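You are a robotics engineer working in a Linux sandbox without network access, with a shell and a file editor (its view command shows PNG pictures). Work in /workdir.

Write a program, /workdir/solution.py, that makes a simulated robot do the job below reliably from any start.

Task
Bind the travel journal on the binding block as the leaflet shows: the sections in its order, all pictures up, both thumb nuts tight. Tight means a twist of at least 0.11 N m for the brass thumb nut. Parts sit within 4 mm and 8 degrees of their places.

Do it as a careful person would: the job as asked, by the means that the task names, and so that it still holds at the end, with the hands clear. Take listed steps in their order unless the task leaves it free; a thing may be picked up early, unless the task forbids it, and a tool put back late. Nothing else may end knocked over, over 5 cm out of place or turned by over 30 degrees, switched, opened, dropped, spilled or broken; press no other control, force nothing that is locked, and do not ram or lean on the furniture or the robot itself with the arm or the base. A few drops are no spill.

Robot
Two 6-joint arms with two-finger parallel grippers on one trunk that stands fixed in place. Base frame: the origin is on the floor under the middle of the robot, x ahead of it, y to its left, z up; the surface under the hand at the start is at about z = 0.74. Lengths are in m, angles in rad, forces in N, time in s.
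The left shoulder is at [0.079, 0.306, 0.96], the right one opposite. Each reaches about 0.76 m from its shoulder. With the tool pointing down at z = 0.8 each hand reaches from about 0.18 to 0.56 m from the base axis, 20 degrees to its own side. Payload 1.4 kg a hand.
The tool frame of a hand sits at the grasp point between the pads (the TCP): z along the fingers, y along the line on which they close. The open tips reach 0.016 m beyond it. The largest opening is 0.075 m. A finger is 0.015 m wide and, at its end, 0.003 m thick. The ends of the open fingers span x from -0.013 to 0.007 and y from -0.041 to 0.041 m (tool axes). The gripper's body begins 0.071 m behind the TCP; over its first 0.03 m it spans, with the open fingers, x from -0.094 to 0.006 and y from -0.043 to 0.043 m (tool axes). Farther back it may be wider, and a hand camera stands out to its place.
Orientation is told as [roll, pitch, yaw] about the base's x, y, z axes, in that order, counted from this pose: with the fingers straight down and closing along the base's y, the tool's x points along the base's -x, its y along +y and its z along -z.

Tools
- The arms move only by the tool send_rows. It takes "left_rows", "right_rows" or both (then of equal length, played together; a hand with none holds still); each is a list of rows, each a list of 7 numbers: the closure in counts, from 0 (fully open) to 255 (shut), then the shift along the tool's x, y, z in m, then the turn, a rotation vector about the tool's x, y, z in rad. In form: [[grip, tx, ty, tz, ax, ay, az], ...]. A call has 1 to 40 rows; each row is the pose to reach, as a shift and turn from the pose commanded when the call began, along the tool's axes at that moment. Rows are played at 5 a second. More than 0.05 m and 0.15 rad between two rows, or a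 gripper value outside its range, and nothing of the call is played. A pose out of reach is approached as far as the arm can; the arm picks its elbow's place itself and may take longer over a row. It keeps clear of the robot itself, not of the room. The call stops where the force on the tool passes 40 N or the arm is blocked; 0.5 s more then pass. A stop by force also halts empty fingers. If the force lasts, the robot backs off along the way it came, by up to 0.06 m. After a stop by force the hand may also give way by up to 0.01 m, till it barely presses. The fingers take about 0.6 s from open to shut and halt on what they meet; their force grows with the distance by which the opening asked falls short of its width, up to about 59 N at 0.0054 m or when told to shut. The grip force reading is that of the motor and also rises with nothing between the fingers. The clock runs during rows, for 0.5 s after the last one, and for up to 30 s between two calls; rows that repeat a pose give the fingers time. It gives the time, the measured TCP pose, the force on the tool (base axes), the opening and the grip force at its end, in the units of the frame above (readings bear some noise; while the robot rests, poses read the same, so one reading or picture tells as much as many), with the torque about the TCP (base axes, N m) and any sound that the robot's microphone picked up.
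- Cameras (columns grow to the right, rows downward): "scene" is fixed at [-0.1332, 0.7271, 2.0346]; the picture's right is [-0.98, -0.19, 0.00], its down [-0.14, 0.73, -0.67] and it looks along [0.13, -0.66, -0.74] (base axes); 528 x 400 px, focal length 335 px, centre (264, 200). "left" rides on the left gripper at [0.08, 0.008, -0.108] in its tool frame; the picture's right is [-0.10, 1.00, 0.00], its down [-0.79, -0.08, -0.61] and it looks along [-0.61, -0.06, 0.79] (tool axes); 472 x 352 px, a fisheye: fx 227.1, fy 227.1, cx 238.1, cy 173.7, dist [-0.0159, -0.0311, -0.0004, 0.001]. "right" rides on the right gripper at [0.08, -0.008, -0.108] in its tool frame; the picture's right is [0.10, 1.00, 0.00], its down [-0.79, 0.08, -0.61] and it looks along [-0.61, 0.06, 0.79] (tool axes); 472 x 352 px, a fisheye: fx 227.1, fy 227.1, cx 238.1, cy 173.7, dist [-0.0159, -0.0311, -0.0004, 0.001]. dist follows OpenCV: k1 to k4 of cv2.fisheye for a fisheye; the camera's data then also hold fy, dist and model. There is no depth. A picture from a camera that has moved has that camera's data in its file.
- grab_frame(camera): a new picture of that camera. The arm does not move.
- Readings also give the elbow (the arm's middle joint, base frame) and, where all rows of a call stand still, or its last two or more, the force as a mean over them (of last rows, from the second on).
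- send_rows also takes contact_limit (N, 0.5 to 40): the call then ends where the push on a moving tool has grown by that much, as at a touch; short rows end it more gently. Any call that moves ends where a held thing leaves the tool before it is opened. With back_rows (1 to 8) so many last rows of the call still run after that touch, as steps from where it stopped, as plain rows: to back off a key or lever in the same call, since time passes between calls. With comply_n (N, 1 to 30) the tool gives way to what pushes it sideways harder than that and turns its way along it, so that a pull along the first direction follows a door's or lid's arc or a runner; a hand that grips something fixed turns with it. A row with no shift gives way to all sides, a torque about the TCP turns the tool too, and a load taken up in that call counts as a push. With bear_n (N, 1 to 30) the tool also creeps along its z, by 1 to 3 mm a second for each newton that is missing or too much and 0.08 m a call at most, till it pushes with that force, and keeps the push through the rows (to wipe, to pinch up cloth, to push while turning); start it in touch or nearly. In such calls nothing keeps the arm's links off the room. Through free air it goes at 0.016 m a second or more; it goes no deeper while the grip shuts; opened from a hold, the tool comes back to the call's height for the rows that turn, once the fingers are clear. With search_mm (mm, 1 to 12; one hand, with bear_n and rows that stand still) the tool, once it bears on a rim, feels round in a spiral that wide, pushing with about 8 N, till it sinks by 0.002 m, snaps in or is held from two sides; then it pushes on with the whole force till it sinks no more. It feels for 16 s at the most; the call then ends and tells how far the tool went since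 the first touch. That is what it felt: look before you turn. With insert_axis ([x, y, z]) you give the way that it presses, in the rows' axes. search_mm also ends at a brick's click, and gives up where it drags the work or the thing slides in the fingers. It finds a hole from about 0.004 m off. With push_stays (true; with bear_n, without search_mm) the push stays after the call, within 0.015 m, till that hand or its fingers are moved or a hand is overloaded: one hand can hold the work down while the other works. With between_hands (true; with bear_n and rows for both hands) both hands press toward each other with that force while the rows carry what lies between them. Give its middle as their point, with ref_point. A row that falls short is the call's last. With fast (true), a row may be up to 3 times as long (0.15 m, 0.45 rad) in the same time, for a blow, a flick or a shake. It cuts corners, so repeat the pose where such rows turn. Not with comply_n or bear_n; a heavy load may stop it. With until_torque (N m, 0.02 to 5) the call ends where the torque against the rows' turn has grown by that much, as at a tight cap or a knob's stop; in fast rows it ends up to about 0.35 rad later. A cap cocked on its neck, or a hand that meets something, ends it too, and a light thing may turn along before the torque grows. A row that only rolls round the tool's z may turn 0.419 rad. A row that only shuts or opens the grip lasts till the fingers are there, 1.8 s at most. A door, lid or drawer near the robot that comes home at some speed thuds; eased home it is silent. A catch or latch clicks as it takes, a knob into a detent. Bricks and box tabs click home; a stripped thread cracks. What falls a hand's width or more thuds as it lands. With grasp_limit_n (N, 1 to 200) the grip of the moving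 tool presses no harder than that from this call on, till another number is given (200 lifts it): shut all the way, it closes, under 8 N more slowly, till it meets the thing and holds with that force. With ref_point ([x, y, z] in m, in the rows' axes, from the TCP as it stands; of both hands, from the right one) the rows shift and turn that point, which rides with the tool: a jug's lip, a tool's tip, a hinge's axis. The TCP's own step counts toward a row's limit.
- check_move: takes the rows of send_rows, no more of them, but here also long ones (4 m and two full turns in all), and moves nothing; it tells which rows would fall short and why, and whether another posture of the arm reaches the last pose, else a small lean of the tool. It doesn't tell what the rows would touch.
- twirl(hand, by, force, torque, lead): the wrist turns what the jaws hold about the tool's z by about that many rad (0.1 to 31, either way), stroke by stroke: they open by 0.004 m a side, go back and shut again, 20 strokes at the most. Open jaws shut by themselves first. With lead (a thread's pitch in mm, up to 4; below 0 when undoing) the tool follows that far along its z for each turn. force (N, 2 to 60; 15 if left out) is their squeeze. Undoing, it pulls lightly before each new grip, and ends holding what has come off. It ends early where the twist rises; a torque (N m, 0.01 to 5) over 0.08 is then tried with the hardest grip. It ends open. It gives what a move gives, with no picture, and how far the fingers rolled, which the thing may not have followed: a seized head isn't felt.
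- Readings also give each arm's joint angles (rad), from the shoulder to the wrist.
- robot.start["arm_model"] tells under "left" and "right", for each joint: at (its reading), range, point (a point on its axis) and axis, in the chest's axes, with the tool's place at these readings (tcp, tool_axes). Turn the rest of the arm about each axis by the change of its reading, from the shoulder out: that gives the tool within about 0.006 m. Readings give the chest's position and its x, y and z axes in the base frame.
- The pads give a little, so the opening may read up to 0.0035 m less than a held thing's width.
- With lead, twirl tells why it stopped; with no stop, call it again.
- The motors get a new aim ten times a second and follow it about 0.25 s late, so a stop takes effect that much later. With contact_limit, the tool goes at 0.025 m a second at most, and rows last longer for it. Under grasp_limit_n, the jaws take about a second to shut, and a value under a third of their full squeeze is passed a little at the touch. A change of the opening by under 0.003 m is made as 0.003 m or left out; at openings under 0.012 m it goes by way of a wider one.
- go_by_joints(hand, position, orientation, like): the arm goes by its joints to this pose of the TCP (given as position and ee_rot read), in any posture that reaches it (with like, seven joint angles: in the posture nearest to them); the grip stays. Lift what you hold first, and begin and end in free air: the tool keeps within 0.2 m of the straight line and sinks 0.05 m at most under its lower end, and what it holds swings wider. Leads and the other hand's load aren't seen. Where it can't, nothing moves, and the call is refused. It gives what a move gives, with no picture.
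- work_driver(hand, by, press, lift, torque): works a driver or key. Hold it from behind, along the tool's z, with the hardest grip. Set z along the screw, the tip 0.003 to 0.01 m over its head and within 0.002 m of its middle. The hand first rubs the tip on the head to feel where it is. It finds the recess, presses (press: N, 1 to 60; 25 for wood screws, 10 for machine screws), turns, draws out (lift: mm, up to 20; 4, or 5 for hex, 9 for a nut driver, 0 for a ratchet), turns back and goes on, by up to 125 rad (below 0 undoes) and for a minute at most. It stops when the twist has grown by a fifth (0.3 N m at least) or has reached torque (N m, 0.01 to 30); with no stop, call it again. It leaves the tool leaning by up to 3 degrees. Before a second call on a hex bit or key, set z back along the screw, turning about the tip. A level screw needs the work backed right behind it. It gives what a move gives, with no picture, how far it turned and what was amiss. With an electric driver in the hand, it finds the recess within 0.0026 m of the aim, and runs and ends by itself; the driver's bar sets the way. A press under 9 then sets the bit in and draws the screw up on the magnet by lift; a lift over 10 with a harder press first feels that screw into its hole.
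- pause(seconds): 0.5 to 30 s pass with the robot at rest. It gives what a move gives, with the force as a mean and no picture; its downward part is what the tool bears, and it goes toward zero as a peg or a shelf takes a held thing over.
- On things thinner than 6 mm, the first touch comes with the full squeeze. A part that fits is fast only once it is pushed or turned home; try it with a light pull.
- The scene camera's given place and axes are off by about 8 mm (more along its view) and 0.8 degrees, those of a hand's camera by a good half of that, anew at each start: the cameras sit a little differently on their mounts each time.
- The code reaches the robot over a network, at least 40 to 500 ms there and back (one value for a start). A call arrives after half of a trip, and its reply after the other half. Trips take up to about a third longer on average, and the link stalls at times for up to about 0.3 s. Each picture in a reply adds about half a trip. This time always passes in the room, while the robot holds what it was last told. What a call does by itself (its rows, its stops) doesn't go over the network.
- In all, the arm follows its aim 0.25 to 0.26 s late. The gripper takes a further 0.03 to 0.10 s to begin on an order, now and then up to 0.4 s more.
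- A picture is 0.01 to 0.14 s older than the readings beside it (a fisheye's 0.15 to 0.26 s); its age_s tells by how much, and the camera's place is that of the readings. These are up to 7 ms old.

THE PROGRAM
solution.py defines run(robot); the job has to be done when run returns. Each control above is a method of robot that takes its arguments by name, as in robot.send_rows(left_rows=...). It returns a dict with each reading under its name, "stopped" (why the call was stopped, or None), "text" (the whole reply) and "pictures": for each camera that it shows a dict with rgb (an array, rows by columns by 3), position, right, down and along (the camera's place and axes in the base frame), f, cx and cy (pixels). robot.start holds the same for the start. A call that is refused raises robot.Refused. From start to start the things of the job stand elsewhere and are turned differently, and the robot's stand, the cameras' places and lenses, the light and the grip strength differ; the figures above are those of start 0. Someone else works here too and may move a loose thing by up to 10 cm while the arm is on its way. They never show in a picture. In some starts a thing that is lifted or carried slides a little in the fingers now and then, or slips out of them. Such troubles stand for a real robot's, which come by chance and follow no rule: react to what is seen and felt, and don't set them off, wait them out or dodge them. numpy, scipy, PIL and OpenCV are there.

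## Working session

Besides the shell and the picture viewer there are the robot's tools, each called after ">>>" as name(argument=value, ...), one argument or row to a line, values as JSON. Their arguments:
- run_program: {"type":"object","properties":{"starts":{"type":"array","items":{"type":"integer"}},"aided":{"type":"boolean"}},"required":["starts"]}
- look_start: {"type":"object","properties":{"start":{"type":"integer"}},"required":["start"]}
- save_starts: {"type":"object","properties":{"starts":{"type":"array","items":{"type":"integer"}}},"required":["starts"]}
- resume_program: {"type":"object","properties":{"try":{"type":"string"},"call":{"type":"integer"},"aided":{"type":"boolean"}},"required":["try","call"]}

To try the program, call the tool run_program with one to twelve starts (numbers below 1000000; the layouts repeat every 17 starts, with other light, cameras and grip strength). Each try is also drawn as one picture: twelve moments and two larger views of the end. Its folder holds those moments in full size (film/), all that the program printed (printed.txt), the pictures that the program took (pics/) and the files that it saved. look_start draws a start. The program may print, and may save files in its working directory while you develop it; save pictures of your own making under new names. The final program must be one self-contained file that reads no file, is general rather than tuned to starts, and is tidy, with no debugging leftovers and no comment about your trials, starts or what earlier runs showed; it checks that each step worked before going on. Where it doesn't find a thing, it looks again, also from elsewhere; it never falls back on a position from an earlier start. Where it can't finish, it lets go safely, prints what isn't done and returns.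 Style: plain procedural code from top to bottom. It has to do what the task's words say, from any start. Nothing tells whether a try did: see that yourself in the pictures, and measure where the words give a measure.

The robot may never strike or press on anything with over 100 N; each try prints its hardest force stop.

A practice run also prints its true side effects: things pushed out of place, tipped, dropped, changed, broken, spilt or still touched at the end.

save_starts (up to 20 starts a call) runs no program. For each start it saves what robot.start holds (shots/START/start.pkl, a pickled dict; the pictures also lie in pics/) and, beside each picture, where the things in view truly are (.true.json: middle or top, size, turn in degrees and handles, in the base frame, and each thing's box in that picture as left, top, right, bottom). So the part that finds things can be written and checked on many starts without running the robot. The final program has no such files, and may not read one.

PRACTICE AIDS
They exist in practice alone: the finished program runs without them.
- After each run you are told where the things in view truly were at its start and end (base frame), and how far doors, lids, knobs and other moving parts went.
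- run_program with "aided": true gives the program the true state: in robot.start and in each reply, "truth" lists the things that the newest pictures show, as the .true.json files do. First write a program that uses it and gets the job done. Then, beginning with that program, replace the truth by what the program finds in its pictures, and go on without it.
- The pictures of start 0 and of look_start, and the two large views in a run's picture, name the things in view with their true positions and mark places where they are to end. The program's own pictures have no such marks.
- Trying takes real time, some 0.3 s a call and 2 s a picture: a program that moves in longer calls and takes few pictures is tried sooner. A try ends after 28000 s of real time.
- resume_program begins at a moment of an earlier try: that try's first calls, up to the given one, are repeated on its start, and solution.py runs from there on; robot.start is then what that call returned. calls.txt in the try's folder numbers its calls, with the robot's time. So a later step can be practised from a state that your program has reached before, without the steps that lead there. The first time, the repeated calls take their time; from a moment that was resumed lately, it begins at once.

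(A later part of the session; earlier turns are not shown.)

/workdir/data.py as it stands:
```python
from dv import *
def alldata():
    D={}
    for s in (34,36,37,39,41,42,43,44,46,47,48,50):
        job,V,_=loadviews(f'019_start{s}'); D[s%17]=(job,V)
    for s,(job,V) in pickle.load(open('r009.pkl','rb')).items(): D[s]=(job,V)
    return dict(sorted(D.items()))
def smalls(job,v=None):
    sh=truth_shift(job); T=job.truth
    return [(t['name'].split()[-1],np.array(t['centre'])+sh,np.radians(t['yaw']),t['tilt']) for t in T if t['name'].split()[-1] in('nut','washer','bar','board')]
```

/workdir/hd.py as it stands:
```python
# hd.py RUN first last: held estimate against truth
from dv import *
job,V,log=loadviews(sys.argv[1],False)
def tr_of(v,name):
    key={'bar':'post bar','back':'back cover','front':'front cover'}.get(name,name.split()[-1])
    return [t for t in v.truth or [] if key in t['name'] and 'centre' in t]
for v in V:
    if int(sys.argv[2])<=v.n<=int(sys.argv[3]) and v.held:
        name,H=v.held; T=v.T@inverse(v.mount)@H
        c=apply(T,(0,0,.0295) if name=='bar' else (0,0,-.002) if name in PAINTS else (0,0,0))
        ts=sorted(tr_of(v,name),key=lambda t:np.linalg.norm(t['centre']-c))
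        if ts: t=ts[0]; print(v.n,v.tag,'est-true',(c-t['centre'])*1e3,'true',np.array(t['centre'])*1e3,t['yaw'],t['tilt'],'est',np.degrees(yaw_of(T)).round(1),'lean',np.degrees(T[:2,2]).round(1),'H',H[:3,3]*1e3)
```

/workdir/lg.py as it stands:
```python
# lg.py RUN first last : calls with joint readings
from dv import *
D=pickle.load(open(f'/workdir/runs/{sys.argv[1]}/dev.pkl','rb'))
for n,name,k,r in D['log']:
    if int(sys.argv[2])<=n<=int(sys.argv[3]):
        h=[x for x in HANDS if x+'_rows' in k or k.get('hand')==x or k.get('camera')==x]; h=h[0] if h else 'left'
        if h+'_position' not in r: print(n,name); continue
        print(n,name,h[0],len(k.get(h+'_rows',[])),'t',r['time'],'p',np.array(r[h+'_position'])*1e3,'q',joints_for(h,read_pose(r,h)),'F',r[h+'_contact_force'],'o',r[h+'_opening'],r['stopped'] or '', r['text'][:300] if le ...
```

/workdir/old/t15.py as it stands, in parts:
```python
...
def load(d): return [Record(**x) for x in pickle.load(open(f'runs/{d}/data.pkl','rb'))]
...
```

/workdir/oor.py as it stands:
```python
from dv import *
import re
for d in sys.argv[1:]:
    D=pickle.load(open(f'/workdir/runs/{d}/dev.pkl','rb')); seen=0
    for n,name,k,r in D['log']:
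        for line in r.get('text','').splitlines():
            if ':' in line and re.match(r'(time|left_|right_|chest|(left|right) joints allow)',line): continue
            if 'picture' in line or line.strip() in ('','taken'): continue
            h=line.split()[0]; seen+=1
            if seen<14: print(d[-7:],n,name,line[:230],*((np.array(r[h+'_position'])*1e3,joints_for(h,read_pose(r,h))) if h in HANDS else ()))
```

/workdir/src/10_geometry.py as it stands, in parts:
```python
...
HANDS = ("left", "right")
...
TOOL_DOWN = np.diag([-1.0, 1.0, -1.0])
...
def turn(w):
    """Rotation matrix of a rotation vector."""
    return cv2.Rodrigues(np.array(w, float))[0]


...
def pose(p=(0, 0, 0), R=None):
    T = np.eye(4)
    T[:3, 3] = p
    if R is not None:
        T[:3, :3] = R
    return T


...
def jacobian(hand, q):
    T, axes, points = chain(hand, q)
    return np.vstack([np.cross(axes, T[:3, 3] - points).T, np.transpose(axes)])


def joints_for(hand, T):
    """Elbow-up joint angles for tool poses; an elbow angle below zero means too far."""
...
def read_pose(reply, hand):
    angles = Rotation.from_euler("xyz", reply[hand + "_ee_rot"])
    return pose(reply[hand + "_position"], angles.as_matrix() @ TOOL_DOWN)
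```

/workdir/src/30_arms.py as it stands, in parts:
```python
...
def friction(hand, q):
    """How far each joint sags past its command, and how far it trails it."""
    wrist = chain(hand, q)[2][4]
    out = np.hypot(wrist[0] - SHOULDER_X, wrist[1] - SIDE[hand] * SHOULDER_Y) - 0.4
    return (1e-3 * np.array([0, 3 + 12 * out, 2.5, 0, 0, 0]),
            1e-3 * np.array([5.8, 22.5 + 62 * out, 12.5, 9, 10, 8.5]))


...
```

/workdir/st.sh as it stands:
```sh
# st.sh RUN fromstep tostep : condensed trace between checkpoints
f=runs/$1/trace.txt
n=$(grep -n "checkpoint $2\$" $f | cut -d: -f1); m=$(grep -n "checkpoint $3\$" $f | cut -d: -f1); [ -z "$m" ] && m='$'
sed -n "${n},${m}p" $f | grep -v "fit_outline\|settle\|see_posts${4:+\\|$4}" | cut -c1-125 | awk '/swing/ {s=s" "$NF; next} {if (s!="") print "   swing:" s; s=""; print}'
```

```bash
cd /workdir && cat > fr.py <<'E'
from dv import *
def calls(run):
    D=pickle.load(open(f'/workdir/runs/{run}/dev.pkl','rb')); cmd={}; q={}; out=[]
    for n,name,k,r in D['log']:
        if name=='go_by_joints':
            h=k['hand']; cmd[h]=pose(k['position'],Rotation.from_euler('xyz',k['orientation']).as_matrix()@TOOL_DOWN)
        if name=='send_rows':
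            h=[x for x in HANDS if x+'_rows' in k][0]; rows=np.array(k[h+'_rows'])
            if h in cmd:
                c0=cmd[h]; Cs=[c0@pose(x[1:4],turn(x[4:])) for x in rows]; cmd[h]=Cs[-1]
                out.append(Record(n=n,h=h,rows=len(rows),qc0=joints_for(h,c0),qc=joints_for(h,cmd[h]),qcs=joints_for(h,np.array(Cs)),q0=q[h],q=joints_for(h,read_pose(r,h)),grip=rows[-1,0],r=r,k=k))
        if 'left_position' in r:
            for h in HANDS: q[h]=joints_for(h,read_pose(r,h))
    return out
if __name__=='__main__':
    np.set_printoptions(precision=0)
    for c in calls(sys.argv[1]):
        if int(sys.argv[2])<=c.n<=int(sys.argv[3]):
            sag,band=friction(c.h,c.q)
            print(c.n,c.h[0],'%2d'%c.rows,'pred',np.sign(c.qc+sag-c.q0)*np.maximum(np.abs(c.qc+sag-c.q0)-band,0)*1e3,'moved',(c.q-c.q0)*1e3,'lag',(c.qc+sag-c.q)*1e3,'band',band[1]*1e3//1)
E
grep -n "JOINT_LOW\|JOINT_HIGH" src/10_geometry.py | head -3; python fr.py 022_start5 395 425; python fr.py 022_start6 380 396
```

```text
18:JOINT_LOW = np.array([-1.2, -1.4, 0.55, -1.49, 0.2, -2.02])
19:JOINT_HIGH = np.array([1.2, 2.0, 2.9, 1.49, 2.94, 2.02])
395 r  7 pred [ 27.  50. -54.  35. 109.  41.] moved [ 36.  60. -85.  55. 104.  37.] lag [ -3.  18.  19. -12.  15.  13.] band 28.0
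396 r  2 pred [-14.   0.   4.  -0.  13.  -0.] moved [-6. -4.  9. -6.  3. -1.] lag [-14.  31.   7.   6.  21.   1.] band 28.0
397 r  2 pred [-12.   6.   0.  -5.  13.  -0.] moved [ -0.  11. -10.   5.   8.   1.] lag [-18.  23.  19. -19.  16.  -1.] band 28.0
398 r  2 pred [-11.  -1.   0.   4.  10.  -0.] moved [-0. -7.  6.  9.  5. -1.] lag [-16. -23.  -6.   4.  15.   1.] band 28.0
399 r  2 pred [ -9.   3.  -2. -14.   8.  -0.] moved [ -0.  -1.  -5. -16.   1.   0.] lag [-15.  32.  -9.  -8.  17.  -0.] band 28.0
401 r 11 pred [-15. -14.  81. -70. -31.  -6.] moved [ -5. -13.  49. -41. -37.  -5.] lag [-16. -30.  45. -38.  -5.  -9.] band 28.0
402 r  8 pred [-11.  -7. -35.  51.   7.  -0.] moved [ -2. -19. -24.  39.   1.   2.] lag [-14. -16. -24.  20.  16.  -2.] band 28.0
404 r  7 pred [ -8.  12.  29. -37.  -5.  -0.] moved [  1.  12.  13. -30.  -5.   1.] lag [-15.  28.  28. -16. -10.  -2.] band 28.0
405 r  2 pred [-12.   2.  12.  -0.   9.  -0.] moved [-1. 16. -4. 10.  3. -0.] lag [-16.  15.  28. -10.  15.   0.] band 28.0
406 r  2 pred [-11.  -6.  -3.   6.  10.  -0.] moved [  1.   1. -57.  39.   7.  -0.] lag [-17. -35.  42. -24.  13.   0.] band 28.0
407 r  2 pred [-9. 12. 16. -8.  7. -0.] moved [  0.  39. -20.   8.   2.  -0.] lag [-15.   1.  49. -26.  15.   0.] band 28.0
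408 r  2 pred [-9. -7.  0. 15.  7. -0.] moved [ -1.  10. -89.  61.   5.  -2.] lag [-15. -46.  89. -37.  12.   2.] band 28.0
410 r  8 pred [ -52. -116.  304. -226. -144.  -45.] moved [ -46. -116.  294. -213. -151.  -48.] lag [-12. -29.  22. -22.  -3.  -5.] band 28.0
411 r  2 pred [-11.   4.   0. -10.  10.  -0.] moved [ -5.   3.  -2. -10.   5.  -0.] lag [-11.  29.   2.  -9.  15.   0.] band 28.0
412 r  2 pred [-6. -0.  4.  9.  8. -0.] moved [-2. -3.  4.  8.  2.  0.] lag [-10.   3.  13.  10.  15.  -0.] band 28.0
413 r  2 pred [ 8.  3.  1. -0.  0. -0.] moved [15.  2.  4.  3. -1. -2.] lag [-2. 29. 10. -3.  1.  2.] band 28.0
414 r  2 pred [-12.   0.  -3.  -9.   7.  -0.] moved [-5. -3. -3. -8.  5.  1.] lag [-13.   3. -12. -11.  12.  -1.] band 28.0
416 r 10 pred [-10.   6.  34. -41.  -9.   7.] moved [ -2.   8.   9. -22. -16.   3.] lag [-14.  26.  38. -28.  -3.  12.] band 28.0
417 r  8 pred [ -8. -14. -29.  54.   9.   4.] moved [ -1. -18. -32.  51.   1.   1.] lag [-13. -24. -10.  12.  18.  11.] band 28.0
419 r  7 pred [-20.   0.  52. -52.  -8. -13.] moved [-11.   1.  47. -50. -13. -13.] lag [-15.   0.  17. -12.  -5.  -9.] band 28.0
420 r  2 pred [-12.  -0.   7.  -0.  12.  -0.] moved [-1. -2.  4. -1.  8.  2.] lag [-17.   2.  16.   1.  14.  -2.] band 28.0
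421 r  2 pred [-10.   0.   0.  -0.  12.  -0.] moved [-0.  1. -2.  0.  7.  0.] lag [-15.  -1.   2.  -0.  15.  -0.] band 28.0
422 r  2 pred [-9. -0.  2. -0.  8. -0.] moved [ 0.  1.  1.  2.  2. -0.] lag [-15.  -1.  13.  -2.  16.   0.] band 28.0
423 r  2 pred [-9. -0.  0. -0.  7. -0.] moved [ 1. -0.  0.  2.  7.  1.] lag [-15.   0.  -0.  -2.  10.  -1.] band 28.0
425 r  9 pred [ -9.   7.  28. -39. -21.  -0.] moved [ -0.   1.  27. -32. -18.  -1.] lag [-15.  34.  14. -16. -13.  -0.] band 28.0
380 r  6 pred [ -9.  13.   8. -30.   0.  -6.] moved [ -9.  25.   0. -22.   2.  -7.] lag [ -7.  18.  20. -17.  -1.  -7.] band 29.0
381 r  2 pred [-2. -5. -6.  8. -4. -0.] moved [ -4.  -6. -27.  17.  -0.   1.] lag [ -4. -30.   9.   1. -13.  -1.] band 29.0
382 r  2 pred [10.  5.  9.  0. -0. -0.] moved [ 8. 15.  5.  4. -1.  1.] lag [ 8. 20. 17.  2.  1. -1.] band 29.0
383 r  2 pred [ 3. -5. -3.  0. -4. -0.] moved [ 4. -6. -0. -3. -0.  0.] lag [  6. -28. -15.  10. -13.  -0.] band 29.0
384 r  2 pred [-8.  0.  0. -0. -0. -0.] moved [-6.  0. -5.  3.  0.  0.] lag [-8. -0.  5. -3. -0. -0.] band 29.0
386 r  8 pred [ -44.  -46.  153. -131. -131.  -33.] moved [ -45.  -46.  154. -133. -126.  -33.] lag [ -5. -30.  12.  -7. -15.  -9.] band 29.0
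387 r  2 pred [ 8. -2.  0.  7. -7. -0.] moved [ 7. -1.  2.  3. -1.  2.] lag [  7. -30.  -2.  13. -16.  -2.] band 29.0
388 r  2 pred [  2.   0.   0.  -0. -10.  -0.] moved [ 3.  2.  0. -1. -0.  0.] lag [  5.  -2.  -0.   1. -19.  -0.] band 29.0
389 r  2 pred [-8. -3. -1. -0. -0. -0.] moved [-7. -1. -5.  4.  1. -1.] lag [ -7. -31.  -8.  -4.  -1.   1.] band 29.0
390 r  2 pred [-2. -0.  1.  3. -0. -0.] moved [ 1.  2.  2.  3. -1.  0.] lag [-8. -2. 12.  9.  1. -0.] band 29.0
392 r  8 pred [ -42.  -13.   89.  -94. -127.  -32.] moved [ -42.   -9.   73.  -79. -117.  -34.] lag [ -6. -33.  28. -24. -20.  -7.] band 29.0
393 r  2 pred [ 8.  1.  0. -0. -7. -0.] moved [  7.   1.  15. -12.  -2.   2.] lag [  7.  30. -15.  12. -15.  -2.] band 29.0
394 r  2 pred [-0. -3. -3. -0. -9. -0.] moved [-1. -4. -4.  1. -2.  1.] lag [  1. -29. -11.  -1. -18.  -1.] band 29.0
396 r 14 pred [ 19.   5. -38.  55. 111.  10.] moved [ 16.  16. -51.  63. 108.   3.] lag [ 9. 19. -0.  1. 13. 15.] band 29.0
```

```bash
cd /workdir && cat > t7.py <<'E'
from fr import *
np.set_printoptions(precision=0)
for run in sys.argv[1:]:
  C=calls(run)
  for h in HANDS:
    out=[]
    for c in C:
        if c.h==h and c.rows>=6 and np.abs(c.qcs[-1]-c.qcs[-2]).max()<1e-6:
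            sag,band=friction(h,c.q); lag=c.qc+sag-c.q
            ex=np.sign(lag)*np.maximum(np.abs(lag)-band,0)
            out.append((c.n,ex))
    print(run,h)
    for k in range(0,len(out),12):
        print('  ',out[k][0],np.mean([np.abs(e) for _,e in out[k:k+12]],0)*1e3,end='' if (k//12)%3<2 else '\n')
    print()
E
python t7.py 022_start5 022_start16; grep -n "STOPPED\|REFUSED\|!!" runs/022_start5/trace.txt runs/022_start16/trace.txt | cut -c1-220; python oor.py 022_start5 022_start16 022_start14 022_start6 | cut -c1-200 | head -20
```

```text
022_start5 left
   3 [1. 2. 4. 2. 2. 2.]   123 [0. 0. 1. 1. 1. 1.]   164 [0. 2. 1. 1. 0. 1.]
   178 [52. 42. 55. 16.  0. 49.]   199 [0. 1. 1. 1. 0. 1.]   224 [0. 1. 3. 2. 1. 1.]
   312 [0. 2. 2. 1. 1. 1.]   366 [0. 1. 5. 3. 0. 1.]   582 [0. 1. 1. 0. 1. 5.]
   615 [0. 1. 1. 1. 1. 5.]   650 [1. 1. 1. 1. 1. 8.]   678 [ 0.  2.  2.  1.  0. 13.]
   699 [1. 1. 1. 1. 0. 4.]   732 [0. 1. 2. 2. 1. 5.]   766 [ 0.  2.  2.  1.  0. 11.]
   787 [ 1.  2.  2.  2.  1. 13.]
022_start5 right
   5 [2. 2. 3. 4. 1. 2.]   48 [1. 3. 6. 8. 0. 0.]   100 [1. 1. 5. 6. 0. 1.]
   230 [3. 3. 3. 3. 2. 1.]   258 [3. 3. 2. 2. 1. 1.]   307 [3. 3. 2. 3. 3. 2.]
   350 [3. 2. 2. 3. 2. 2.]   401 [ 8.  2. 10.  9.  2.  1.]   435 [5. 4. 3. 4. 2. 0.]
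   470 [3. 3. 4. 5. 1. 2.]   504 [5. 1. 4. 4. 1. 0.]   537 [5. 3. 3. 3. 2. 0.]
   795 [2. 2. 2. 1. 2. 1.]
022_start16 left
   3 [1. 0. 1. 1. 2. 1.]   45 [0. 0. 4. 4. 2. 0.]
022_start16 right
   5 [1. 2. 4. 1. 2. 4.]   60 [0. 1. 4. 5. 2. 1.]   99 [ 0.  3.  4. 14.  2.  1.]
   131 [0. 3. 1. 7. 2. 2.]   162 [ 1.  4.  4. 10.  4.  3.]   204 [1. 5. 4. 7. 3. 2.]
   256 [ 0.  4.  5. 11.  1.  2.]   310 [0. 3. 4. 9. 2. 2.]   362 [ 0.  6.  5. 10.  2.  2.]
   424 [ 0.  8.  4. 14.  0.  0.]
runs/022_start5/trace.txt:180: 188    412  [STOPPED send_rows: stopped in row 9 (left hand): the held thing left the tool; the commanded pose is now the measured one]
runs/022_start5/trace.txt:181: 189    413  !! lay_plate: the left arm was stopped: stopped in row 9 (left hand): the held thing left the tool; the commanded pose is now the measured one
runs/022_start16/trace.txt:49: 108    256  [STOPPED send_rows: stopped in row 2 (right hand): the arm was blocked; the commanded pose is now the measured one]
runs/022_start16/trace.txt:50: 109    257  !! settle: the right arm was stopped: stopped in row 2 (right hand): the arm was blocked; the commanded pose is now the measured one
runs/022_start16/trace.txt:71: 128    308  !! set_bar: a pose is out of the right arm's reach
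runs/022_start16/trace.txt:131: 192    419  !! set_bar: a pose is out of the right arm's reach
runs/022_start16/trace.txt:234: 294    575  [STOPPED send_rows: stopped in row 5 (right hand): the arm was blocked; the commanded pose is now the measured one]
runs/022_start16/trace.txt:235: 295    576  !! set_bar: the right arm was stopped: stopped in row 5 (right hand): the arm was blocked; the commanded pose is now the measured one
runs/022_start16/trace.txt:237: 298    584  [STOPPED send_rows: stopped in row 17 (right hand): the arm was blocked; the commanded pose is now the measured one]
runs/022_start16/trace.txt:238: 299    585  !! free_hands: the right arm was stopped: stopped in row 17 (right hand): the arm was blocked; the commanded pose is now the measured one
runs/022_start16/trace.txt:361: 416    760  [STOPPED send_rows: stopped in row 9 (right hand): the arm was blocked (hand on something outside); the commanded pose is now the measured one]
runs/022_start16/trace.txt:362: 417    761  !! lower: the right arm was stopped: stopped in row 9 (right hand): the arm was blocked (hand on something outside); the commanded pose is now the measured one
runs/022_start16/trace.txt:365: 420    770   [STOPPED send_rows: stopped in row 18 (right hand): the arm was blocked; the commanded pose is now the measured one]
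runs/022_start16/trace.txt:366: 421    770   !! free_hands: the right arm was stopped: stopped in row 18 (right hand): the arm was blocked; the commanded pose is now the measured one
runs/022_start16/trace.txt:368: 424    776  [STOPPED send_rows: stopped in row 6 (right hand): the arm was blocked; the commanded pose is now the measured one]
runs/022_start16/trace.txt:369: 425    777  !! free_hands: the right arm was stopped: stopped in row 6 (right hand): the arm was blocked; the commanded pose is now the measured one
_start5 188 send_rows stopped in row 9 (left hand): the held thing left the tool; the commanded pose is now the measured one
start16 108 send_rows stops so far: 1
start16 108 send_rows stopped in row 2 (right hand): the arm was blocked; the commanded pose is now the measured one
start16 109 go_by_joints stops so far: 1
start16 110 pause stops so far: 1
start16 111 pause stops so far: 1
start16 112 send_rows stops so far: 1
start16 113 send_rows stops so far: 1
start16 115 send_rows stops so far: 1
start16 116 send_rows stops so far: 1
start16 117 send_rows stops so far: 1
start16 118 send_rows stops so far: 1
start16 120 send_rows stops so far: 1
start16 121 send_rows stops so far: 1
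```

```bash
cd /workdir && ./st.sh 022_start16 0 end "see block" | head -60; python hd.py 022_start16 40 130 | cut -c1-150;  ./st.sh 022_start5 3 4 "see block" | head -40
```

```text
  68    179 ## checkpoint 0
  68    179 set_bar 
  68    179  inspect_small bar
  71    189   fit_small  -> fit s0.97 v1.00 m0.97 <617.0 -262.6 738.8 y133.2 l0.3>
  73    195   fit_small  -> fit s0.76 v1.00 m0.70 <615.1 -264.6 739.8 y133.1 l0.2>
  73    195   fit_small  -> fit s0.98 v1.00 m0.98 <616.8 -262.5 739.0 y133.2 l0.4>
  73    195   fit_small  -> fit s0.76 v1.00 m0.71 <616.4 -263.3 738.4 y133.0 l0.1>
  73    195   inspect_small -> True
  73    195  plan_move  -> R c2.9 p[ 0.  0. 40.] t48 r0 y180
  73    195  plan_move  -> R c4.9 p[ 0.  0. 40.] t24 r0 y180 via<516.0 -264.0 745.0 y160.0 l0.0>
  73    195  pick bar R c2.9 p[ 0.  0. 40.] t48 r0 y180
  75    202   fit_small  -> fit s0.87 v1.00 m0.87 <617.4 -259.4 736.7 y133.2 l0.2>
  75    202   see bar -> <617.4 -259.4 736.7 y133.2 l0.2>
  79    210   shut -> 40.9
  81    212   see_held  -> 0.005713
  81    212   pick -> True
  84    223  see_held  -> 0.001824
  86    228  lower  -> 0.006134
  89    232  see_held  -> 0.0004042
  94    237  see_held  -> 0.01042
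  99    246  lower  -> 0.00393
 102    249  see_held  -> 0.001768
 105    252  see_held  -> 0.0006079
 108    256  [STOPPED send_rows: stopped in row 2 (right hand): the arm was blocked; the commanded pose is now the measured o
 109    257 free_hands 
 112    265  plan_move  -> R c1.0 p[ 0.  0. 40.] t48 r-1 y180 via<576.0 -192.0 745.0 y-160.0 l0.0>
 112    265  put_down 
 114    273   see_held  -> 0.0005875
 117    280 set_bar 
 117    280  plan_move  -> R c3.0 p[ 0.  0. 40.] t48 r0 y180
 117    280  plan_move  -> R c4.8 p[ 0.  0. 40.] t16 r0 y180 via<516.0 -264.0 745.0 y160.0 l0.0>
 117    280  pick bar R c3.0 p[ 0.  0. 40.] t48 r0 y180
 119    284   fit_small  -> fit s0.72 v1.00 m0.72 <572.3 -194.1 737.7 y-160.2 l0.2>
 119    284   see bar -> <572.3 -194.1 737.7 y-160.2 l0.2>
 121    290   shut -> 40.9
 123    292   see_held  -> 0.001919
 123    292   pick -> True
 125    300  see_held  -> 0.006687
 127    307  lower  -> 0.01114
 128    308  !! set_bar: a pose is out of the right arm's reach
 128    308 free_hands 
 131    316  plan_move  -> R c1.0 p[ 0.  0. 40.] t48 r-1 y180 via<576.0 -192.0 745.0 y-160.0 l0.0>
 131    316  put_down 
 133    323   see_held  -> 0.007633
 136    331 set_bar 
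 136    331  plan_move  -> R c2.9 p[ 0.  0. 40.] t48 r0 y180
 136    331  plan_move  -> R c4.8 p[ 0.  0. 40.] t16 r0 y180 via<516.0 -264.0 745.0 y160.0 l0.0>
 136    331  pick bar R c2.9 p[ 0.  0. 40.] t48 r0 y180
 138    335   fit_small  -> fit s0.63 v1.00 m0.51 <571.7 -194.9 740.5 y-160.8 l0.2>
 138    335   see bar -> <571.7 -194.9 740.5 y-160.8 l0.2>
 141    342   shut -> 40.9
 143    344   see_held  -> 0.01756
 143    344   pick -> True
 145    353  see_held  -> 0.009211
 147    357  lower  -> 0.00392
 150    361  see_held  -> 0.002371
 155    366  see_held  -> 0.004635
 160    373  lower  -> 0.01161
 163    376  see_held  -> 0.004596
 168    381  see_held  -> 0.002224
81 pick: est-true [ 0.9   5.72 -2.05] true [ 613. -266.  782.] 134.0 1 est 133.2 lean [0.5 0.1] H [28.88 -0.01 37.94]
84 look_at_block: est-true [2.5  3.31 3.88] true [413. 231. 801.] -100.0 9 est -101.3 lean [0.7 1.1] H [25.21  0.34 41.94]
89 look_at_block: est-true [1.25 4.73 1.02] true [420. 243. 799.] -101.0 9 est -101.5 lean [0.2 0.3] H [25.75  0.6  42.97]
94 look_at_block: est-true [ 1.21  5.92 -0.97] true [420. 244. 800.] -101.0 9 est -101.9 lean [0.2 0.3] H [25.55  0.51 43.16]
102 look_at_block: est-true [ 2.41  2.24 -1.28] true [418. 245. 800.] -100.0 2 est -101.8 lean [0.5 0.4] H [32.86 -0.04 36.33]
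105 look_at_block: est-true [ 2.36  3.69 -4.46] true [422. 247. 806.] -101.0 3 est -102.1 lean [-0.  -1.2] H [31.96  0.36 37.62]
114 put_down: est-true [  2.16   2.46 -14.65] true [ 570. -195.  800.] -159.0 2 est -160.1 lean [1.3 0.2] H [31.96  0.53 37.61]
123 pick: est-true [3.05 3.03 2.39] true [ 567. -198.  781.] -159.0 1 est -160.1 lean [ 0.8 -0.1] H [28.86  0.01 37.29]
125 look_at_block: est-true [1.6  0.75 8.21] true [415. 237. 809.] -101.0 3 est -102.0 lean [0.5 0.7] H [29.4   0.34 36.71]
 156    310 ## checkpoint 3
 156    310 lay_plate yellow
 156    310  plan_move  -> None
 156    310  plan_move  -> None
 156    310  plan_slide yellow -> c[0. 0. 0.] d[999.5  32.5   0. ] l0.035 short-0.006
 156    310  slide yellow [0. 0. 0.] [999.5  32.5   0. ] 0.035
 156    310   slide green [0. 0. 0.] [999.5  32.5   0. ] 0.0251
 156    310    slide blue [0. 0. 0.] [999.5  32.5   0. ] 0.02018
 156    310     slide teal [0. 0. 0.] [999.5  32.5   0. ] 0.0147
 156    310      plan_hook  -> L <442.2 276.5 769.6 y91.9 l0.0> <462.2 277.1 769.6 y91.9 l0.0>
 161    329      inspect_plate teal
 163    335       inspect_plate -> True
 163    335     plan_hook  -> L <354.1 273.8 769.6 y91.9 l0.0> <384.1 274.7 769.6 y91.9 l0.0>
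 167    348     inspect_plate blue
 169    354      inspect_plate -> True
 169    354    plan_hook  -> L <266.6 270.9 769.6 y91.9 l0.0> <301.5 272.1 769.6 y91.9 l0.0>
 173    368    inspect_plate green
 175    374     inspect_plate -> True
 175    374   plan_hook  -> L <185.7 268.2 766.5 y91.9 l42.0> <225.7 269.5 766.5 y91.9 l42.0>
 179    388   inspect_plate yellow
 181    394    inspect_plate -> True
 181    394  plan_move  -> L c0.1 p[-18.   0.   0.] t0 r0 y-0
 181    394  pick yellow L c0.1 p[-18.   0.   0.] t0 r0 y-0
 183    401   see yellow -> <262.0 270.8 758.0 y-86.4 l0.0>
 185    406   shut -> 55.3
 187    408   see_held  -> 0.001317
 187    408   pick -> True
 188    412  [STOPPED send_rows: stopped in row 9 (left hand): the held thing left the tool; the commanded pose is now the me
 189    413  !! lay_plate: the left arm was stopped: stopped in row 9 (left hand): the held thing left the tool; the commande
 189    413 free_hands 
 191    416 lay_plate yellow
 191    416  inspect_plate yellow
 193    421   inspect_plate -> True
 193    421  plan_move  -> L c0.1 p[-18.   0.   0.] t0 r0 y-0
 193    421  pick yellow L c0.1 p[-18.   0.   0.] t0 r0 y-0
 195    427   see yellow -> <260.2 273.6 757.8 y-86.7 l0.0>
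 198    433   shut -> 55.3
 200    435   see_held  -> 0.001779
 200    435   pick -> True
 202    441  see_held  -> 0.0004276
```

```bash
cd /workdir && python lg.py 022_start16 74 108 | grep -v grab | cut -c1-140 | sed -n '1,8p;12,14p;24,30p'; sed -n 60,200p dv.py | grep -n "^def " ; grep -n "def show" -A14 dv.py; cat dry.py dry.sh
```

```text
74 send_rows r 27 t 201.8 p [ 609.7 -255.5  832.6] q [0.22 0.83 1.41 0.31 2.25 0.88] F [0.4, 0.1, 1.1] o 0.0589  
76 send_rows r 15 t 205.8 p [ 610.6 -251.7  794.9] q [0.23 0.9  1.45 0.19 2.25 0.88] F [-0.8, 0.0, 1.2] o 0.0589  
77 send_rows r 2 t 207.0 p [ 609.1 -256.7  790.7] q [0.22 0.9  1.45 0.19 2.25 0.88] F [0.2, -0.2, 1.6] o 0.0589  
78 send_rows r 2 t 208.1 p [ 609.7 -256.9  793.9] q [0.22 0.9  1.46 0.19 2.25 0.88] F [0.0, -0.1, -1.1] o 0.0589  
79 send_rows r 7 t 210.1 p [ 610.  -256.5  793.1] q [0.22 0.9  1.45 0.19 2.25 0.88] F [0.3, -0.5, 0.9] o 0.0409  
80 send_rows r 7 t 212.2 p [ 607.1 -256.2  807.2] q [0.22 0.87 1.44 0.25 2.25 0.88] F [-0.1, 0.5, -1.8] o 0.0409  
82 send_rows r 40 t 221.3 p [401.8 236.5 878. ] q [ 0.94  1.09  0.72  0.59  1.25 -0.3 ] F [3.2, 3.0, -0.9] o 0.0409  
83 send_rows r 6 t 223.3 p [402.2 238.9 839.2] q [ 0.94  1.11  0.84  0.43  1.25 -0.3 ] F [2.5, 2.6, 1.5] o 0.0409  
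88 send_rows r 8 t 231.8 p [407.7 249.9 837.3] q [ 0.95  1.15  0.81  0.39  1.25 -0.29] F [-1.9, -4.3, -0.4] o 0.0409  
90 send_rows r 2 t 233.3 p [409.  251.1 844.3] q [ 0.94  1.15  0.79  0.41  1.25 -0.28] F [0.9, 2.0, -0.5] o 0.0409  
91 send_rows r 2 t 234.4 p [408.4 250.9 837. ] q [ 0.95  1.15  0.81  0.38  1.26 -0.28] F [0.9, 0.1, 1.3] o 0.0409  
103 send_rows r 2 t 250.7 p [411.2 245.5 847.3] q [ 0.91  0.99  1.22 -0.08  1.17 -0.23] F [-0.8, -1.4, -1.3] o 0.0409  
104 send_rows r 2 t 251.8 p [408.2 247.6 844.4] q [ 0.92  1.    1.22 -0.09  1.18 -0.23] F [-0.4, -2.4, -0.1] o 0.0409  
106 send_rows r 2 t 253.4 p [405.  246.8 843.3] q [ 0.92  0.99  1.22 -0.06  1.18 -0.24] F [1.6, 1.8, -1.6] o 0.0409  
107 send_rows r 2 t 254.5 p [404.8 245.6 838.7] q [ 0.92  1.    1.22 -0.07  1.18 -0.24] F [-3.4, -3.1, 0.0] o 0.0409  
108 send_rows r 2 t 256.1 p [407.6 246.7 843.2] q [ 0.92  1.    1.21 -0.07  1.18 -0.24] F [0.5, 0.3, -0.8] o 0.0409 stopped in row 2 (right 
4:def truth_poses(T):
12:def quiet(f,*a):
31:def look(job,arm):
35:def checkpoint(job,name):
38:def restore(robot,path):
40:def finish(job):
42:def loadviews(d,recal=True):
49:def mm(T): return np.round(np.r_[T[:3,3]*1000,np.degrees(yaw_of(T))],1)
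50:def show(V,out='v/a.png',cols=3,sc=1.2):
56:def all_truth(job):
62:def report(job):
68:def recal(job,V):
78:def truth_shift(job):
80:def zoom(v,p,half=0.02,size=240,items=(),gamma=1):
109:def show(V,out='v/a.png',cols=3,sc=1.2):
110-    ims=[]
111-    for v in V:
112-        im=cv2.resize(np.ascontiguousarray(v.rgb[::-1,::-1,::-1]),None,fx=sc,fy=sc,interpolation=cv2.INTER_CUBIC)
113-        cv2.putText(im,f'{v.n} {v.hand[0]} {v.tag}',(3,14),0,0.45,(0,255,255),1); ims.append(im)
114-    sheet(ims,out,cols)
115-def all_truth(job):
116-    out=[]
117-    for T in [job.robot.start.get('truth')]+[v['truth'] for v in job.robot.views]:
118-        for t in T or []:
119-            if 'centre' in t and not any(o['name']==t['name'] and np.linalg.norm(np.subtract(o['centre'],t['centre']))<0.004 for o in out): out.append(t)
120-    return out
121-def report(job):
122-    T=truth_poses(all_truth(job))
123-    print('errors',job.errors[:15]*1e3,job.errors[15:]*1e3,len(job.sightings))
# offline dry run of the planner: motions are replaced by teleports
import dv
from data import *
import time
D=alldata(); deg=np.degrees
def desc(p):
    g=p.grasp; R=g.T[:3,:3]
    return f"{p.arm.hand[0].upper()}{p.cost:.1f}"+(f"[u{g.point[0]*1e3:.0f},t{deg(g.tilt):.0f},r{deg(np.arcsin(R[2,1])):.0f}]" if p.cost>2.2 else '')
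def f_pick(job,name,plan):
    out.append(('>' if plan.goal.floor else '')+desc(plan)); plan.arm.held=Record(name=name); del job.things[name]; return True
def f_put(job,arm,goal):
    n=arm.held.name; arm.held=None; T=goal.T
    if n in PAINTS: job.things[n]=thing_at(levelled(T,REST_Z+thickness(n)))
    else:
        st=T if is_lying(T) else levelled(T@pose(R=turn((0,np.pi*(T[2,2]<0),0))),0)
        job.things[n]=thing_at(pose(np.r_[T[:2,3],goal.floor-TABLE_Z+table_height(st,kind_of(n))],st[:3,:3])); out.append(f'({T[0,3]:.2f},{T[1,3]:.2f}{"L" if is_lying(T) else ""})')
_hook=dv.plan_hook
def f_hook(job,name,c,d,l):
    h=_hook(job,name,c,d,l); out.append(f'hook:{name[:5]}{l*1e3:.0f}'+(f'/{deg(np.arccos(-h.first[2,2])):.0f}' if h else '/NONE')); return h
no=lambda *a,**k:None
dv.pick=f_pick; dv.put_down=f_put; dv.plan_hook=f_hook; dv.find=no; dv.travel=no; dv.move=no; dv.settle=no
for s,(j0,V) in D.items():
    if len(sys.argv)>1 and str(s) not in sys.argv[1:]: continue
    t0=time.time(); job=Record(arms=j0.arms,things={n:thing_at(j0.things[n].T) for n in FLAT_THINGS},bare=np.zeros(TABLE_POINTS.shape[:2]),failed_grasps=[])
    for a in job.arms.values(): a.held=None; a.berth=0.022
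    job.rests={n:levelled(job.things[n].T,REST_Z) for n in PAINTS}
    for v in V:
        if v.tag.startswith('survey'): note_bare_table(job,v)
    if len(sys.argv)==2: cv2.imwrite('v/a.png',cv2.resize(job.bare[::-1,::-1].astype(np.uint8)*255,None,fx=2,fy=2))
    nn=list(NUTS); ww=list(WASHERS)
    for k,c,yaw,tilt in smalls(j0):
        if k=='bar': job.things['bar']=thing_at(flat_pose(*c[:2],c[2]-.0295,yaw)) if not tilt else thing_at(agreed_places([(v,f) for v in V if v.tag.startswith('survey') for f in spot_small(v,'bar')],'bar')[0].T)
        if k=='nut' and nn: job.things[nn.pop(0)]=thing_at(resting(job,pose(c),'nut') if not tilt else flat_pose(*c[:2],.74,yaw)@LYING_NUT)
        if k=='washer' and ww: job.things[ww.pop(0)]=thing_at(pose(np.r_[c[:2],.7585]))
    B=job.things['block'].T; line=[]
    for name in ['bar','back']+list(SECTION_PAINTS)+['front']+WASHERS+NUTS:
        out=[]
        if name=='bar': seat=POCKET; goals=[goal_at(B@POCKET@flat_pose(0,0,0,a),slant_cost=2) for a in (0,np.pi)]; rise=.03
        elif name in PAINTS: seat=pose((0,0,stack_height(job)+thickness(name))); goals=[goal_at(shifted(B@seat,UP*.013),slant_cost=1)]; rise=.05-seat[2,3]
        else:
            h=HOLES[int(name[0]=='s')]; seat=pose(h+(0,0,.0415 if 'wash' in name else .056)); goals=[goal_at(flat_pose(*apply(B,h+(0,0,.056)),a),slant_cost=9) for a in np.arange(24)*np.pi/12]; rise=.016
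        try: dv.fetch(job,name,goals,rise).arm.held=None
        except RuntimeError as e: out=out[:5]+['FAIL']
        note_on_block(job,name,seat); line+=[name.split()[-1][:2]+':'+' '.join(out)]*(len(out)>1 or len(out[0])>4 or out[0]=='FAIL')
    for n in NUTS:
        try: p=plan_strokes(job,n); line.append(f'{p.arm.hand[0]}t{deg(p.tilt):.0f}:{p.high-p.low:.1f}')
        except RuntimeError: line.append('NOSTROKE')
    print(s,' | '.join(line),f'{time.time()-t0:.0f}s',flush=True)
export OMP_NUM_THREADS=1; python dry.py 0 1 2 3 4 5 6 7 > v/d1.txt 2>&1 & python dry.py 8 9 10 11 12 13 14 16 > v/d2.txt 2>&1; wait; cat v/d1.txt v/d2.txt
```

```bash
cd /workdir && cat src/42_spotting.py; sed -n 1,60p src/40_models.py
```

```text
# ---------------------------------------------------------------- spotting the small parts

TRAY_Z, BOARD_Z, PEG_Z = 0.744, 0.748, 0.756
LYING_BAR = pose((0, 0, 0.009), turn((0, np.radians(97), 0)))
LYING_NUT = pose((0, 0, NUT_RADIUS), turn((0, np.pi / 2, 0)))
BAR_INSIDE = np.vstack([patch(-0.005, 0.005, -0.022, 0.022, 0.01) + (0, 0, 0.003),
                        [(0, y, z) for y in (POST_Y, -POST_Y) for z in np.linspace(0.014, 0.054, 6)]])
BAR_OUTSIDE = np.vstack([border(-0.015, 0.015, -0.033, 0.033, 0.015), [(0, y, 0.068) for y in (POST_Y, -POST_Y)],
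                         [(0, y, z) for y in (-0.028, 0, 0.028) for z in (0.03, 0.05)]])
STANDING = np.array([0.004, 0.004, 0.002, 0.005, 0.005, 0.08])


def step_up(x):
    return np.clip(0.5 + x, 0, 1)


def brass_share(image):
    """How surely each pixel shows brass rather than wood, paint or the table."""
    red = image[..., 0] + 0.02
    green, depth = image[..., 1] / red, (1.25 * image[..., 1] - image[..., 2]) / red
    return (step_up((depth - 0.545) / 0.06) * step_up((0.95 - green) / 0.08) * step_up((green - 0.66) / 0.06)
            * step_up((red - 0.4) / 0.2)).astype(np.float32)


def ring(radius, z, count=10):
    angles = np.arange(count) * 2 * np.pi / count
    return np.stack([radius * np.cos(angles), radius * np.sin(angles), np.full(count, z)], 1)


def brass_blobs(view):
    """The middle pixel of each patch of brass nearby, and its area in square millimetres."""
    share = cv2.GaussianBlur(brass_share(view.image), (0, 0), 1.0) * view.clear
    _, _, stats, middles = cv2.connectedComponentsWithStats((share > 0.4).astype(np.uint8))
    away = np.linalg.norm(on_plane(view, middles[1:], BOARD_Z) - view.T[:3, 3], axis=1)
    areas = stats[1:, cv2.CC_STAT_AREA] * (1000 * away / view.lens.f) ** 2
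    return share, [(pixel, area) for pixel, area, d in zip(middles[1:], areas, away) if d < 0.42 and 25 < area < 3000]


def dark_spots(view, z):
    """Places at this height where a dark spot has a brighter, warm ring all round it."""
    plan = from_above(view, z, 0.001, farthest=0.36)
    grey = cv2.GaussianBlur(plan.image.sum(-1), (0, 0), 1.0)
    steps = np.round(ring(5.5, 0, 8)[:, :2]).astype(int)
    around = np.sort([np.roll(grey * plan.clear, step, (0, 1)) for step in steps], 0)
    warm = cv2.blur(plan.image[..., 0] - plan.image[..., 2], (11, 11)) > 0.2
    depth = (around[1] - cv2.blur(grey, (3, 3))) / (around[4] + 0.3) * warm * (around[0] > 0) * plan.clear
    peaks = np.argwhere((depth > 0.04) & (depth == cv2.dilate(depth, np.ones((9, 9), np.uint8))))
    return [plan.points[i, j] for i, j in sorted(peaks.tolist(), key=lambda at: -depth[at[0], at[1]])[:12]]


def bar_guesses(view, share, pixel):
    """The standing and the lying pose that best cover a patch of brass."""
    guesses = []
    places = on_plane(view, pixel, TABLE_Z + 0.01) + patch(-0.035, 0.035, -0.035, 0.035, 0.0035) - 0.01 * UP
    for stance, span in ((np.eye(4), np.pi), (LYING_BAR, 2 * np.pi)):
        best = []
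        for yaw in np.arange(0, span, np.pi / 15):
            T = flat_pose(0, 0, 0, yaw) @ stance
            inside, outside = (sample(share, project(view, places[:, None] + apply(T, points))).mean(1)
                               for points in (BAR_INSIDE, BAR_OUTSIDE))
            score = inside - 0.6 * outside
            best.append((score.max(), shifted(T, places[score.argmax()])))
        score, T = max(best, key=lambda b: b[0])
        guesses += [T] if score > 0.25 else []
    return guesses


def small_guesses(view, kind):
    if kind == "washer":
        return [pose(p - UP * WASHER_HEIGHT / 2) for p in dark_spots(view, PEG_Z + WASHER_HEIGHT)]
    share, blobs = brass_blobs(view)
    if kind == "bar":
        return [T for pixel, area in blobs if area > 120 for T in bar_guesses(view, share, pixel)]
    middles = [on_plane(view, pixel, TABLE_Z + 0.007) for pixel, area in blobs if area < 500]
    return ([pose(p) for p in middles] + [pose(p - UP * NUT_HEIGHT / 2) for p in dark_spots(view, TABLE_Z + NUT_HEIGHT)]
            + [flat_pose(p[0], p[1], TABLE_Z, yaw) @ LYING_NUT for p in middles for yaw in np.arange(4) * np.pi / 4])


def material_fit(view, T, kind):
    """How well the colours on and round a small part at this pose suit it, from 0 to 1."""
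    def shown(points):
        pixels = project(view, apply(T, points))
        return sample(view.image, pixels)[sample(view.clear, pixels) > 0.99]

    eye = apply(inverse(T), view.T[:3, 3])
    if kind == "bar":
        inside, outside = shown(BAR_INSIDE), shown(BAR_OUTSIDE)
    else:
        half, radius = (NUT_HEIGHT / 2, NUT_RADIUS) if kind == "nut" else (WASHER_HEIGHT / 2, WASHER_RADIUS)
        side = ring(radius, 0, 24)
        inside = shown(np.vstack([ring(0.69 * radius, np.copysign(half, eye[2]))]
                                 + [side[unit(side) @ unit(eye * (1, 1, 0)) > 0.6]] * (kind == "nut")))
        outside = shown(ring(2 * radius, 0))
    if len(inside) < 4 or len(outside) < 4:
        return 0.0
    if kind == "washer":
        red, green, blue = np.median(inside, 0)
        tan = step_up((green / red - 0.69) / 0.06) * step_up((0.73 - blue / red) / 0.1)
        return tan * (1 - brass_share(inside).mean())
    glare = 0.7 * (inside[:, 1] * GREY > 215)
    return float(np.clip(1.5 * (np.maximum(brass_share(inside), glare).mean() - brass_share(outside).mean()), 0, 1))


def fit_small(view, T, kind, spread=STANDING):
    """Fits a small part's outline; its merit, from 0 to 1, counts edges and colours."""
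    lying = abs(T[2, 2]) < 0.7
    spread = np.r_[spread[:5], 0.3] if lying and kind == "nut" else spread
    scale = view.lens.f / np.linalg.norm(T[:3, 3] - view.T[:3, 3])
    fit = fit_outline(view, T, outline_of(kind), spread, (max(0.004 * scale, 3), max(0.0025 * scale, 2.5), 2, 2))
    fit.merit = fit.support * material_fit(view, fit.T, kind) * min(fit.seen / 0.8, 1) if fit.count else 0.0
    return fit


def spot_small(view, kind):
    """All that looks like a bar, a nut or a washer in a picture, the likeliest first."""
    found = []
    for fit in sorted((fit_small(view, T, kind) for T in small_guesses(view, kind)), key=lambda fit: -fit.merit):
        if fit.merit > 0.3 and all(distance(fit.T, other.T) > 0.012 for other in found):
            found.append(fit)
    return found


def slid_to(view, T, z):
    """The pose moved along the line of sight to this height."""
    ray = T[:3, 3] - view.T[:3, 3]
    return shifted(T, ray * (z - T[2, 3]) / ray[2])


def table_height(T, kind):
    """The height of a small part's frame when it rests on the table in this stance."""
    lying = abs(T[2, 2]) < 0.7
    return TABLE_Z + {"bar": 0.009 * lying, "nut": NUT_RADIUS if lying else NUT_HEIGHT / 2, "washer": WASHER_HEIGHT / 2}[kind]


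def agreed_places(sightings, kind):
    """Poses at which the lines of sight of several views meet, each with its weight, the weightiest first."""
    places = []
    while sightings and len(places) < 5:
        eyes = np.array([view.T[:3, 3] for view, _ in sightings])
        rays = unit(np.array([fit.T[:3, 3] for _, fit in sightings]) - eyes)
        merits = np.array([fit.merit for _, fit in sightings]) ** 3
        options = []
        for view, fit in sightings:
            for rise in np.arange(0, 0.075, 0.001):
                T = slid_to(view, fit.T, table_height(fit.T, kind) + rise)
                misses = np.linalg.norm(np.cross(T[:3, 3] - eyes, rays), axis=1)
                weight = merits @ np.exp(-0.5 * (misses / 0.002) ** 2) * (1 - 3 * rise) + 0.3 * fit.merit ** 3
                options.append(Record(T=T, weight=weight, misses=misses))
        places.append(max(options, key=lambda option: option.weight))
        sightings = [s for s, miss in zip(sightings, places[-1].misses) if miss > 0.008]
    return places


# ---------------------------------------------------------------- what the things look like

TABLE_Z, REST_Z, BLOCK_Z = 0.74, 0.754, 0.77
SECTION_PAINTS = {"purple": (150, 97, 180), "yellow": (250, 202, 46), "teal": (53, 161, 152), "red": (232, 66, 54),
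                  "green": (94, 156, 58), "pink": (262, 182, 199), "blue": (66, 98, 179), "orange": (264, 155, 66)}
PAINTS = dict(SECTION_PAINTS, back=(66, 58, 53), front=(148, 82, 42))
LIKE = {name: like_paint(np.array(colour), spread=0.08) for name, colour in PAINTS.items()}
LIKE_NEAR = {name: like_paint(np.array(colour), 0.45, 1.6, 0.08, (0, 45, 70)) for name, colour in PAINTS.items()}
LIKE_WOOD = like_paint(np.array((225, 172, 113)), 0.62, 1.4, 0.07)
LIKE_PAPER = like_paint(np.array((250, 236, 205)), 0.7, 1.4, 0.12)

# A plate is a section or a cover. Its frame lies in the middle of its top, x from the holes to the free end.
PLATE_HALF = np.array([0.085, 0.0279])
HOLES = np.array([(-0.073, 0.018, 0), (-0.073, -0.018, 0)])
PICTURES = dict({name: (-0.0225, 0.0783, -0.0203, 0.0203) for name in SECTION_PAINTS}, front=(0.0377, 0.0725, -0.024, 0.024))


def thickness(name):
    return 0.004 if name in SECTION_PAINTS else 0.0035


def box_edges(u0, u1, v0, v1, z, sense, like, sigma=0.35, trim=0.002):
    """The four sides of a level rectangle; sense is 1 where like() rates its inside and -1 its outside."""
    return [line_edge((u0 + trim, v0, z), (u1 - trim, v0, z), (0, -sense, 0), like, sigma=sigma),
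            line_edge((u0 + trim, v1, z), (u1 - trim, v1, z), (0, sense, 0), like, sigma=sigma),
            line_edge((u0, v0 + trim, z), (u0, v1 - trim, z), (-sense, 0, 0), like, sigma=sigma),
            line_edge((u1, v0 + trim, z), (u1, v1 - trim, z), (sense, 0, 0), like, sigma=sigma)]


def plate_outline(name, holes=True):
    like, (length, width) = LIKE_NEAR[name], PLATE_HALF

    def outline(eye):
        edges = box_edges(-length, length, -width, width, 0, 1, like)
        for edge in edges:
            facing = (eye - edge.points[0]) @ edge.outward[0] / max(eye[2], 0.01)
            if facing > 0:
                edge.sigma = 0.35 + min(1.5 * facing, 1.0)
                if name == "back":
                    edge.points[:, 2] = -0.003
                elif name != "front":
                    edge.points[edge.points[:, 0] > -0.05, 2] = -0.003
        if holes:
            edges += [arc_edge(hole, 0.0033, np.arange(8) * np.pi / 4, -1, like, 0.5) for hole in HOLES]
        if name in PICTURES:
            edges += box_edges(*PICTURES[name], 0, -1, like)
        return edges
    return outline


def plate_marks(name):
    points = patch(-0.081, 0.081, -0.024, 0.024)
    marks = [(LIKE[name], border(-0.092, 0.092, -0.036, 0.036), -0.7)]
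    if name in PICTURES:
        u0, u1, _, v1 = PICTURES[name]
        printed = (points[:, 0] > u0 - 0.002) & (points[:, 0] < u1 + 0.002) & (np.abs(points[:, 1]) < v1 + 0.002)
        marks.append((LIKE[name], points[printed][::2], -0.4))
        points = points[~printed]
```

```bash
cd /workdir && cat > t8.py <<'E'
from fr import *
np.set_printoptions(precision=1)
def data(run,h):
    out=[]
    for c in calls(run):
        if c.h==h and not c.r['stopped'] and np.abs(c.qcs[-1]-c.qcs[-2 if c.rows>1 else -1]).max()<1e-6:
            J=jacobian(h,c.q); w=np.r_[c.r[h+'_contact_force'],c.r[h+'_ft_torque']]
            out.append((c.n,c.qc-c.q,J.T@w,c.q,J))
    return out
for run,h in (('022_start6','right'),('022_start14','right'),('022_start5','right')):
    D=data(run,h); L=np.array([d[1] for d in D]); Tq=np.array([d[2] for d in D]); Q=np.array([d[3] for d in D]); N=np.array([d[0] for d in D])
    R=np.zeros_like(L); ks=[]
    for j in range(6):
        A=np.c_[L[:,j],np.ones(len(L))]; w=np.ones(len(L))
        for _ in range(5):
            p=np.linalg.lstsq(A*w[:,None],Tq[:,j]*w,rcond=None)[0]; r=Tq[:,j]-A@p; w=1/np.sqrt(1+(r/(1.5*np.median(np.abs(r))))**2)
        ks.append(p[0]); R[:,j]=r/p[0]
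    print(run,'K',np.array(ks),'res mrad',1.48*np.median(np.abs(R),0)*1e3)
    for k in range(0,len(D),22):
        X=np.array([D[i][4]@R[i] for i in range(k,min(k+22,len(D)))])
        print('  ',N[k],'joint',np.median(R[k:k+22],0)*1e3,'xyz',np.median(X[:,:3],0)*1e3,'q3',np.median(Q[k:k+22,2]).round(2))
E
python t8.py
```

```text
022_start6 K [-12.   -3.8 -28.2   7.4  -2.2  -1.6] res mrad [ 17.4 130.1  16.7  64.9  43.6  36.3]
   5 joint [ -8.7  47.4  -1.5  -4.4  17.  -13.5] xyz [  1.   -4.1 -16.8] q3 1.08
   64 joint [ -0.3   5.2  -3.4  35.9  13.7 -24.8] xyz [ 5.2  3.  -2.6] q3 0.99
   198 joint [ -0.7  -1.8   6.8 -19.3  -4.9  -0.9] xyz [-2.4  1.7 -6.7] q3 1.12
   246 joint [-1.9  6.3  4.2 -8.1 21.6 -5.1] xyz [-1.9 -5.1 -0.8] q3 0.9
   297 joint [-3.9 50.6 -3.7  5.4  1.3  8.9] xyz [ -2.7  -0.6 -14.6] q3 1.65
   371 joint [  0.6 -47.8  -1.1  -1.8 -20.   17.6] xyz [ 3.5  7.1 26. ] q3 0.88
   398 joint [  6.7 -15.3  -1.6  17.  -18.9   7.7] xyz [-5.5  5.9  4.4] q3 1.28
022_start14 K [-15.3  -3.3 -30.7   5.2  -1.3  -1.3] res mrad [ 14.2 125.3  15.5  70.8  68.1  41.3]
   5 joint [ -7.3 -44.3  -4.8  32.2  28.3 -22.7] xyz [ 2.  -9.  16.4] q3 1.34
   63 joint [  3.4 -55.7  -1.5 -11.   -5.   12.7] xyz [-0.   2.4 21.8] q3 1.33
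   162 joint [  2.  -15.3   4.8 -18.2  -5.8  -4.2] xyz [-1.6  1.4 10.2] q3 1.4
   213 joint [  0.5  28.3   4.8 -23.7 -13.3   2.2] xyz [  0.2  -0.1 -10.4] q3 1.62
   292 joint [ -0.6  36.2   0.1 -18.2   8.    2.1] xyz [  3.5   0.9 -15.9] q3 0.99
   323 joint [-0.5  2.4 -4.7 11.9  7.7 -3. ] xyz [ 0.5 -3.6  0.4] q3 2.04
   437 joint [ -3.5  28.5  -4.   16.2  19.8 -10.9] xyz [ 1.3 -5.3 -6.5] q3 1.76
   541 joint [  6.  -13.5   1.3  45.7 -36.5  17.3] xyz [-13.5   2.6  -0.9] q3 1.21
022_start5 K [ -7.8  -9.6 -17.6  -3.9  -1.6  -3. ] res mrad [29.4 37.8 23.7 79.9 61.9 18.2]
   5 joint [-11.6  -4.1   1.3 -17.5  -7.3  -1.7] xyz [8.5 7.4 2.4] q3 1.15
   64 joint [  2.5  -7.9  -1.1   2.6 -16.1  -2.6] xyz [-4.2  2.   3.2] q3 0.99
   90 joint [-11.6  29.9  26.4 107.1  -2.7  12.9] xyz [-26.6 -27.4 -14.7] q3 1.06
   142 joint [-8.6 -5.5  0.4  1.7  8.9 -7.3] xyz [0.2 5.5 1.2] q3 1.51
   244 joint [ 6.  -8.2  3.4  6.6  0.9 -7.9] xyz [3.2 2.6 2.5] q3 1.29
   292 joint [  7.    2.2   3.7  12.3 -10.8 -10. ] xyz [-1.3  2.6  0.7] q3 1.3
   341 joint [  7.1  -6.8  -1.2  -4.7 -28.3  -3.8] xyz [-2.3  8.8  1.7] q3 2.02
   388 joint [  1.4 -10.3  -5.8 -36.4  11.3  12.9] xyz [11.   9.4 13.2] q3 0.79
   417 joint [10.5  1.3 -4.6 -0.3  3.9  6.3] xyz [-2.7  5.5 -0.1] q3 1.03
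   447 joint [  7.3   9.    3.1 -11.4  12.7   8.5] xyz [ 1.5 -1.5 -5.5] q3 1.03
   481 joint [ -0.6  -3.4  -3.3 -15.3  17.7   4. ] xyz [12.  -4.9  1.6] q3 0.83
   509 joint [ -7.8   3.9  -0.3 -12.8  19.2  -1.1] xyz [ 3.8 -1.7 -4.6] q3 1.0
   540 joint [-14.8   2.4  -7.  -21.5  17.8  -3. ] xyz [12.3 -0.3  0.1] q3 1.01
   571 joint [ 17.9  15.5   8.2  33.8 -46.    1.5] xyz [-17.7   7.   -5.9] q3 1.5
```

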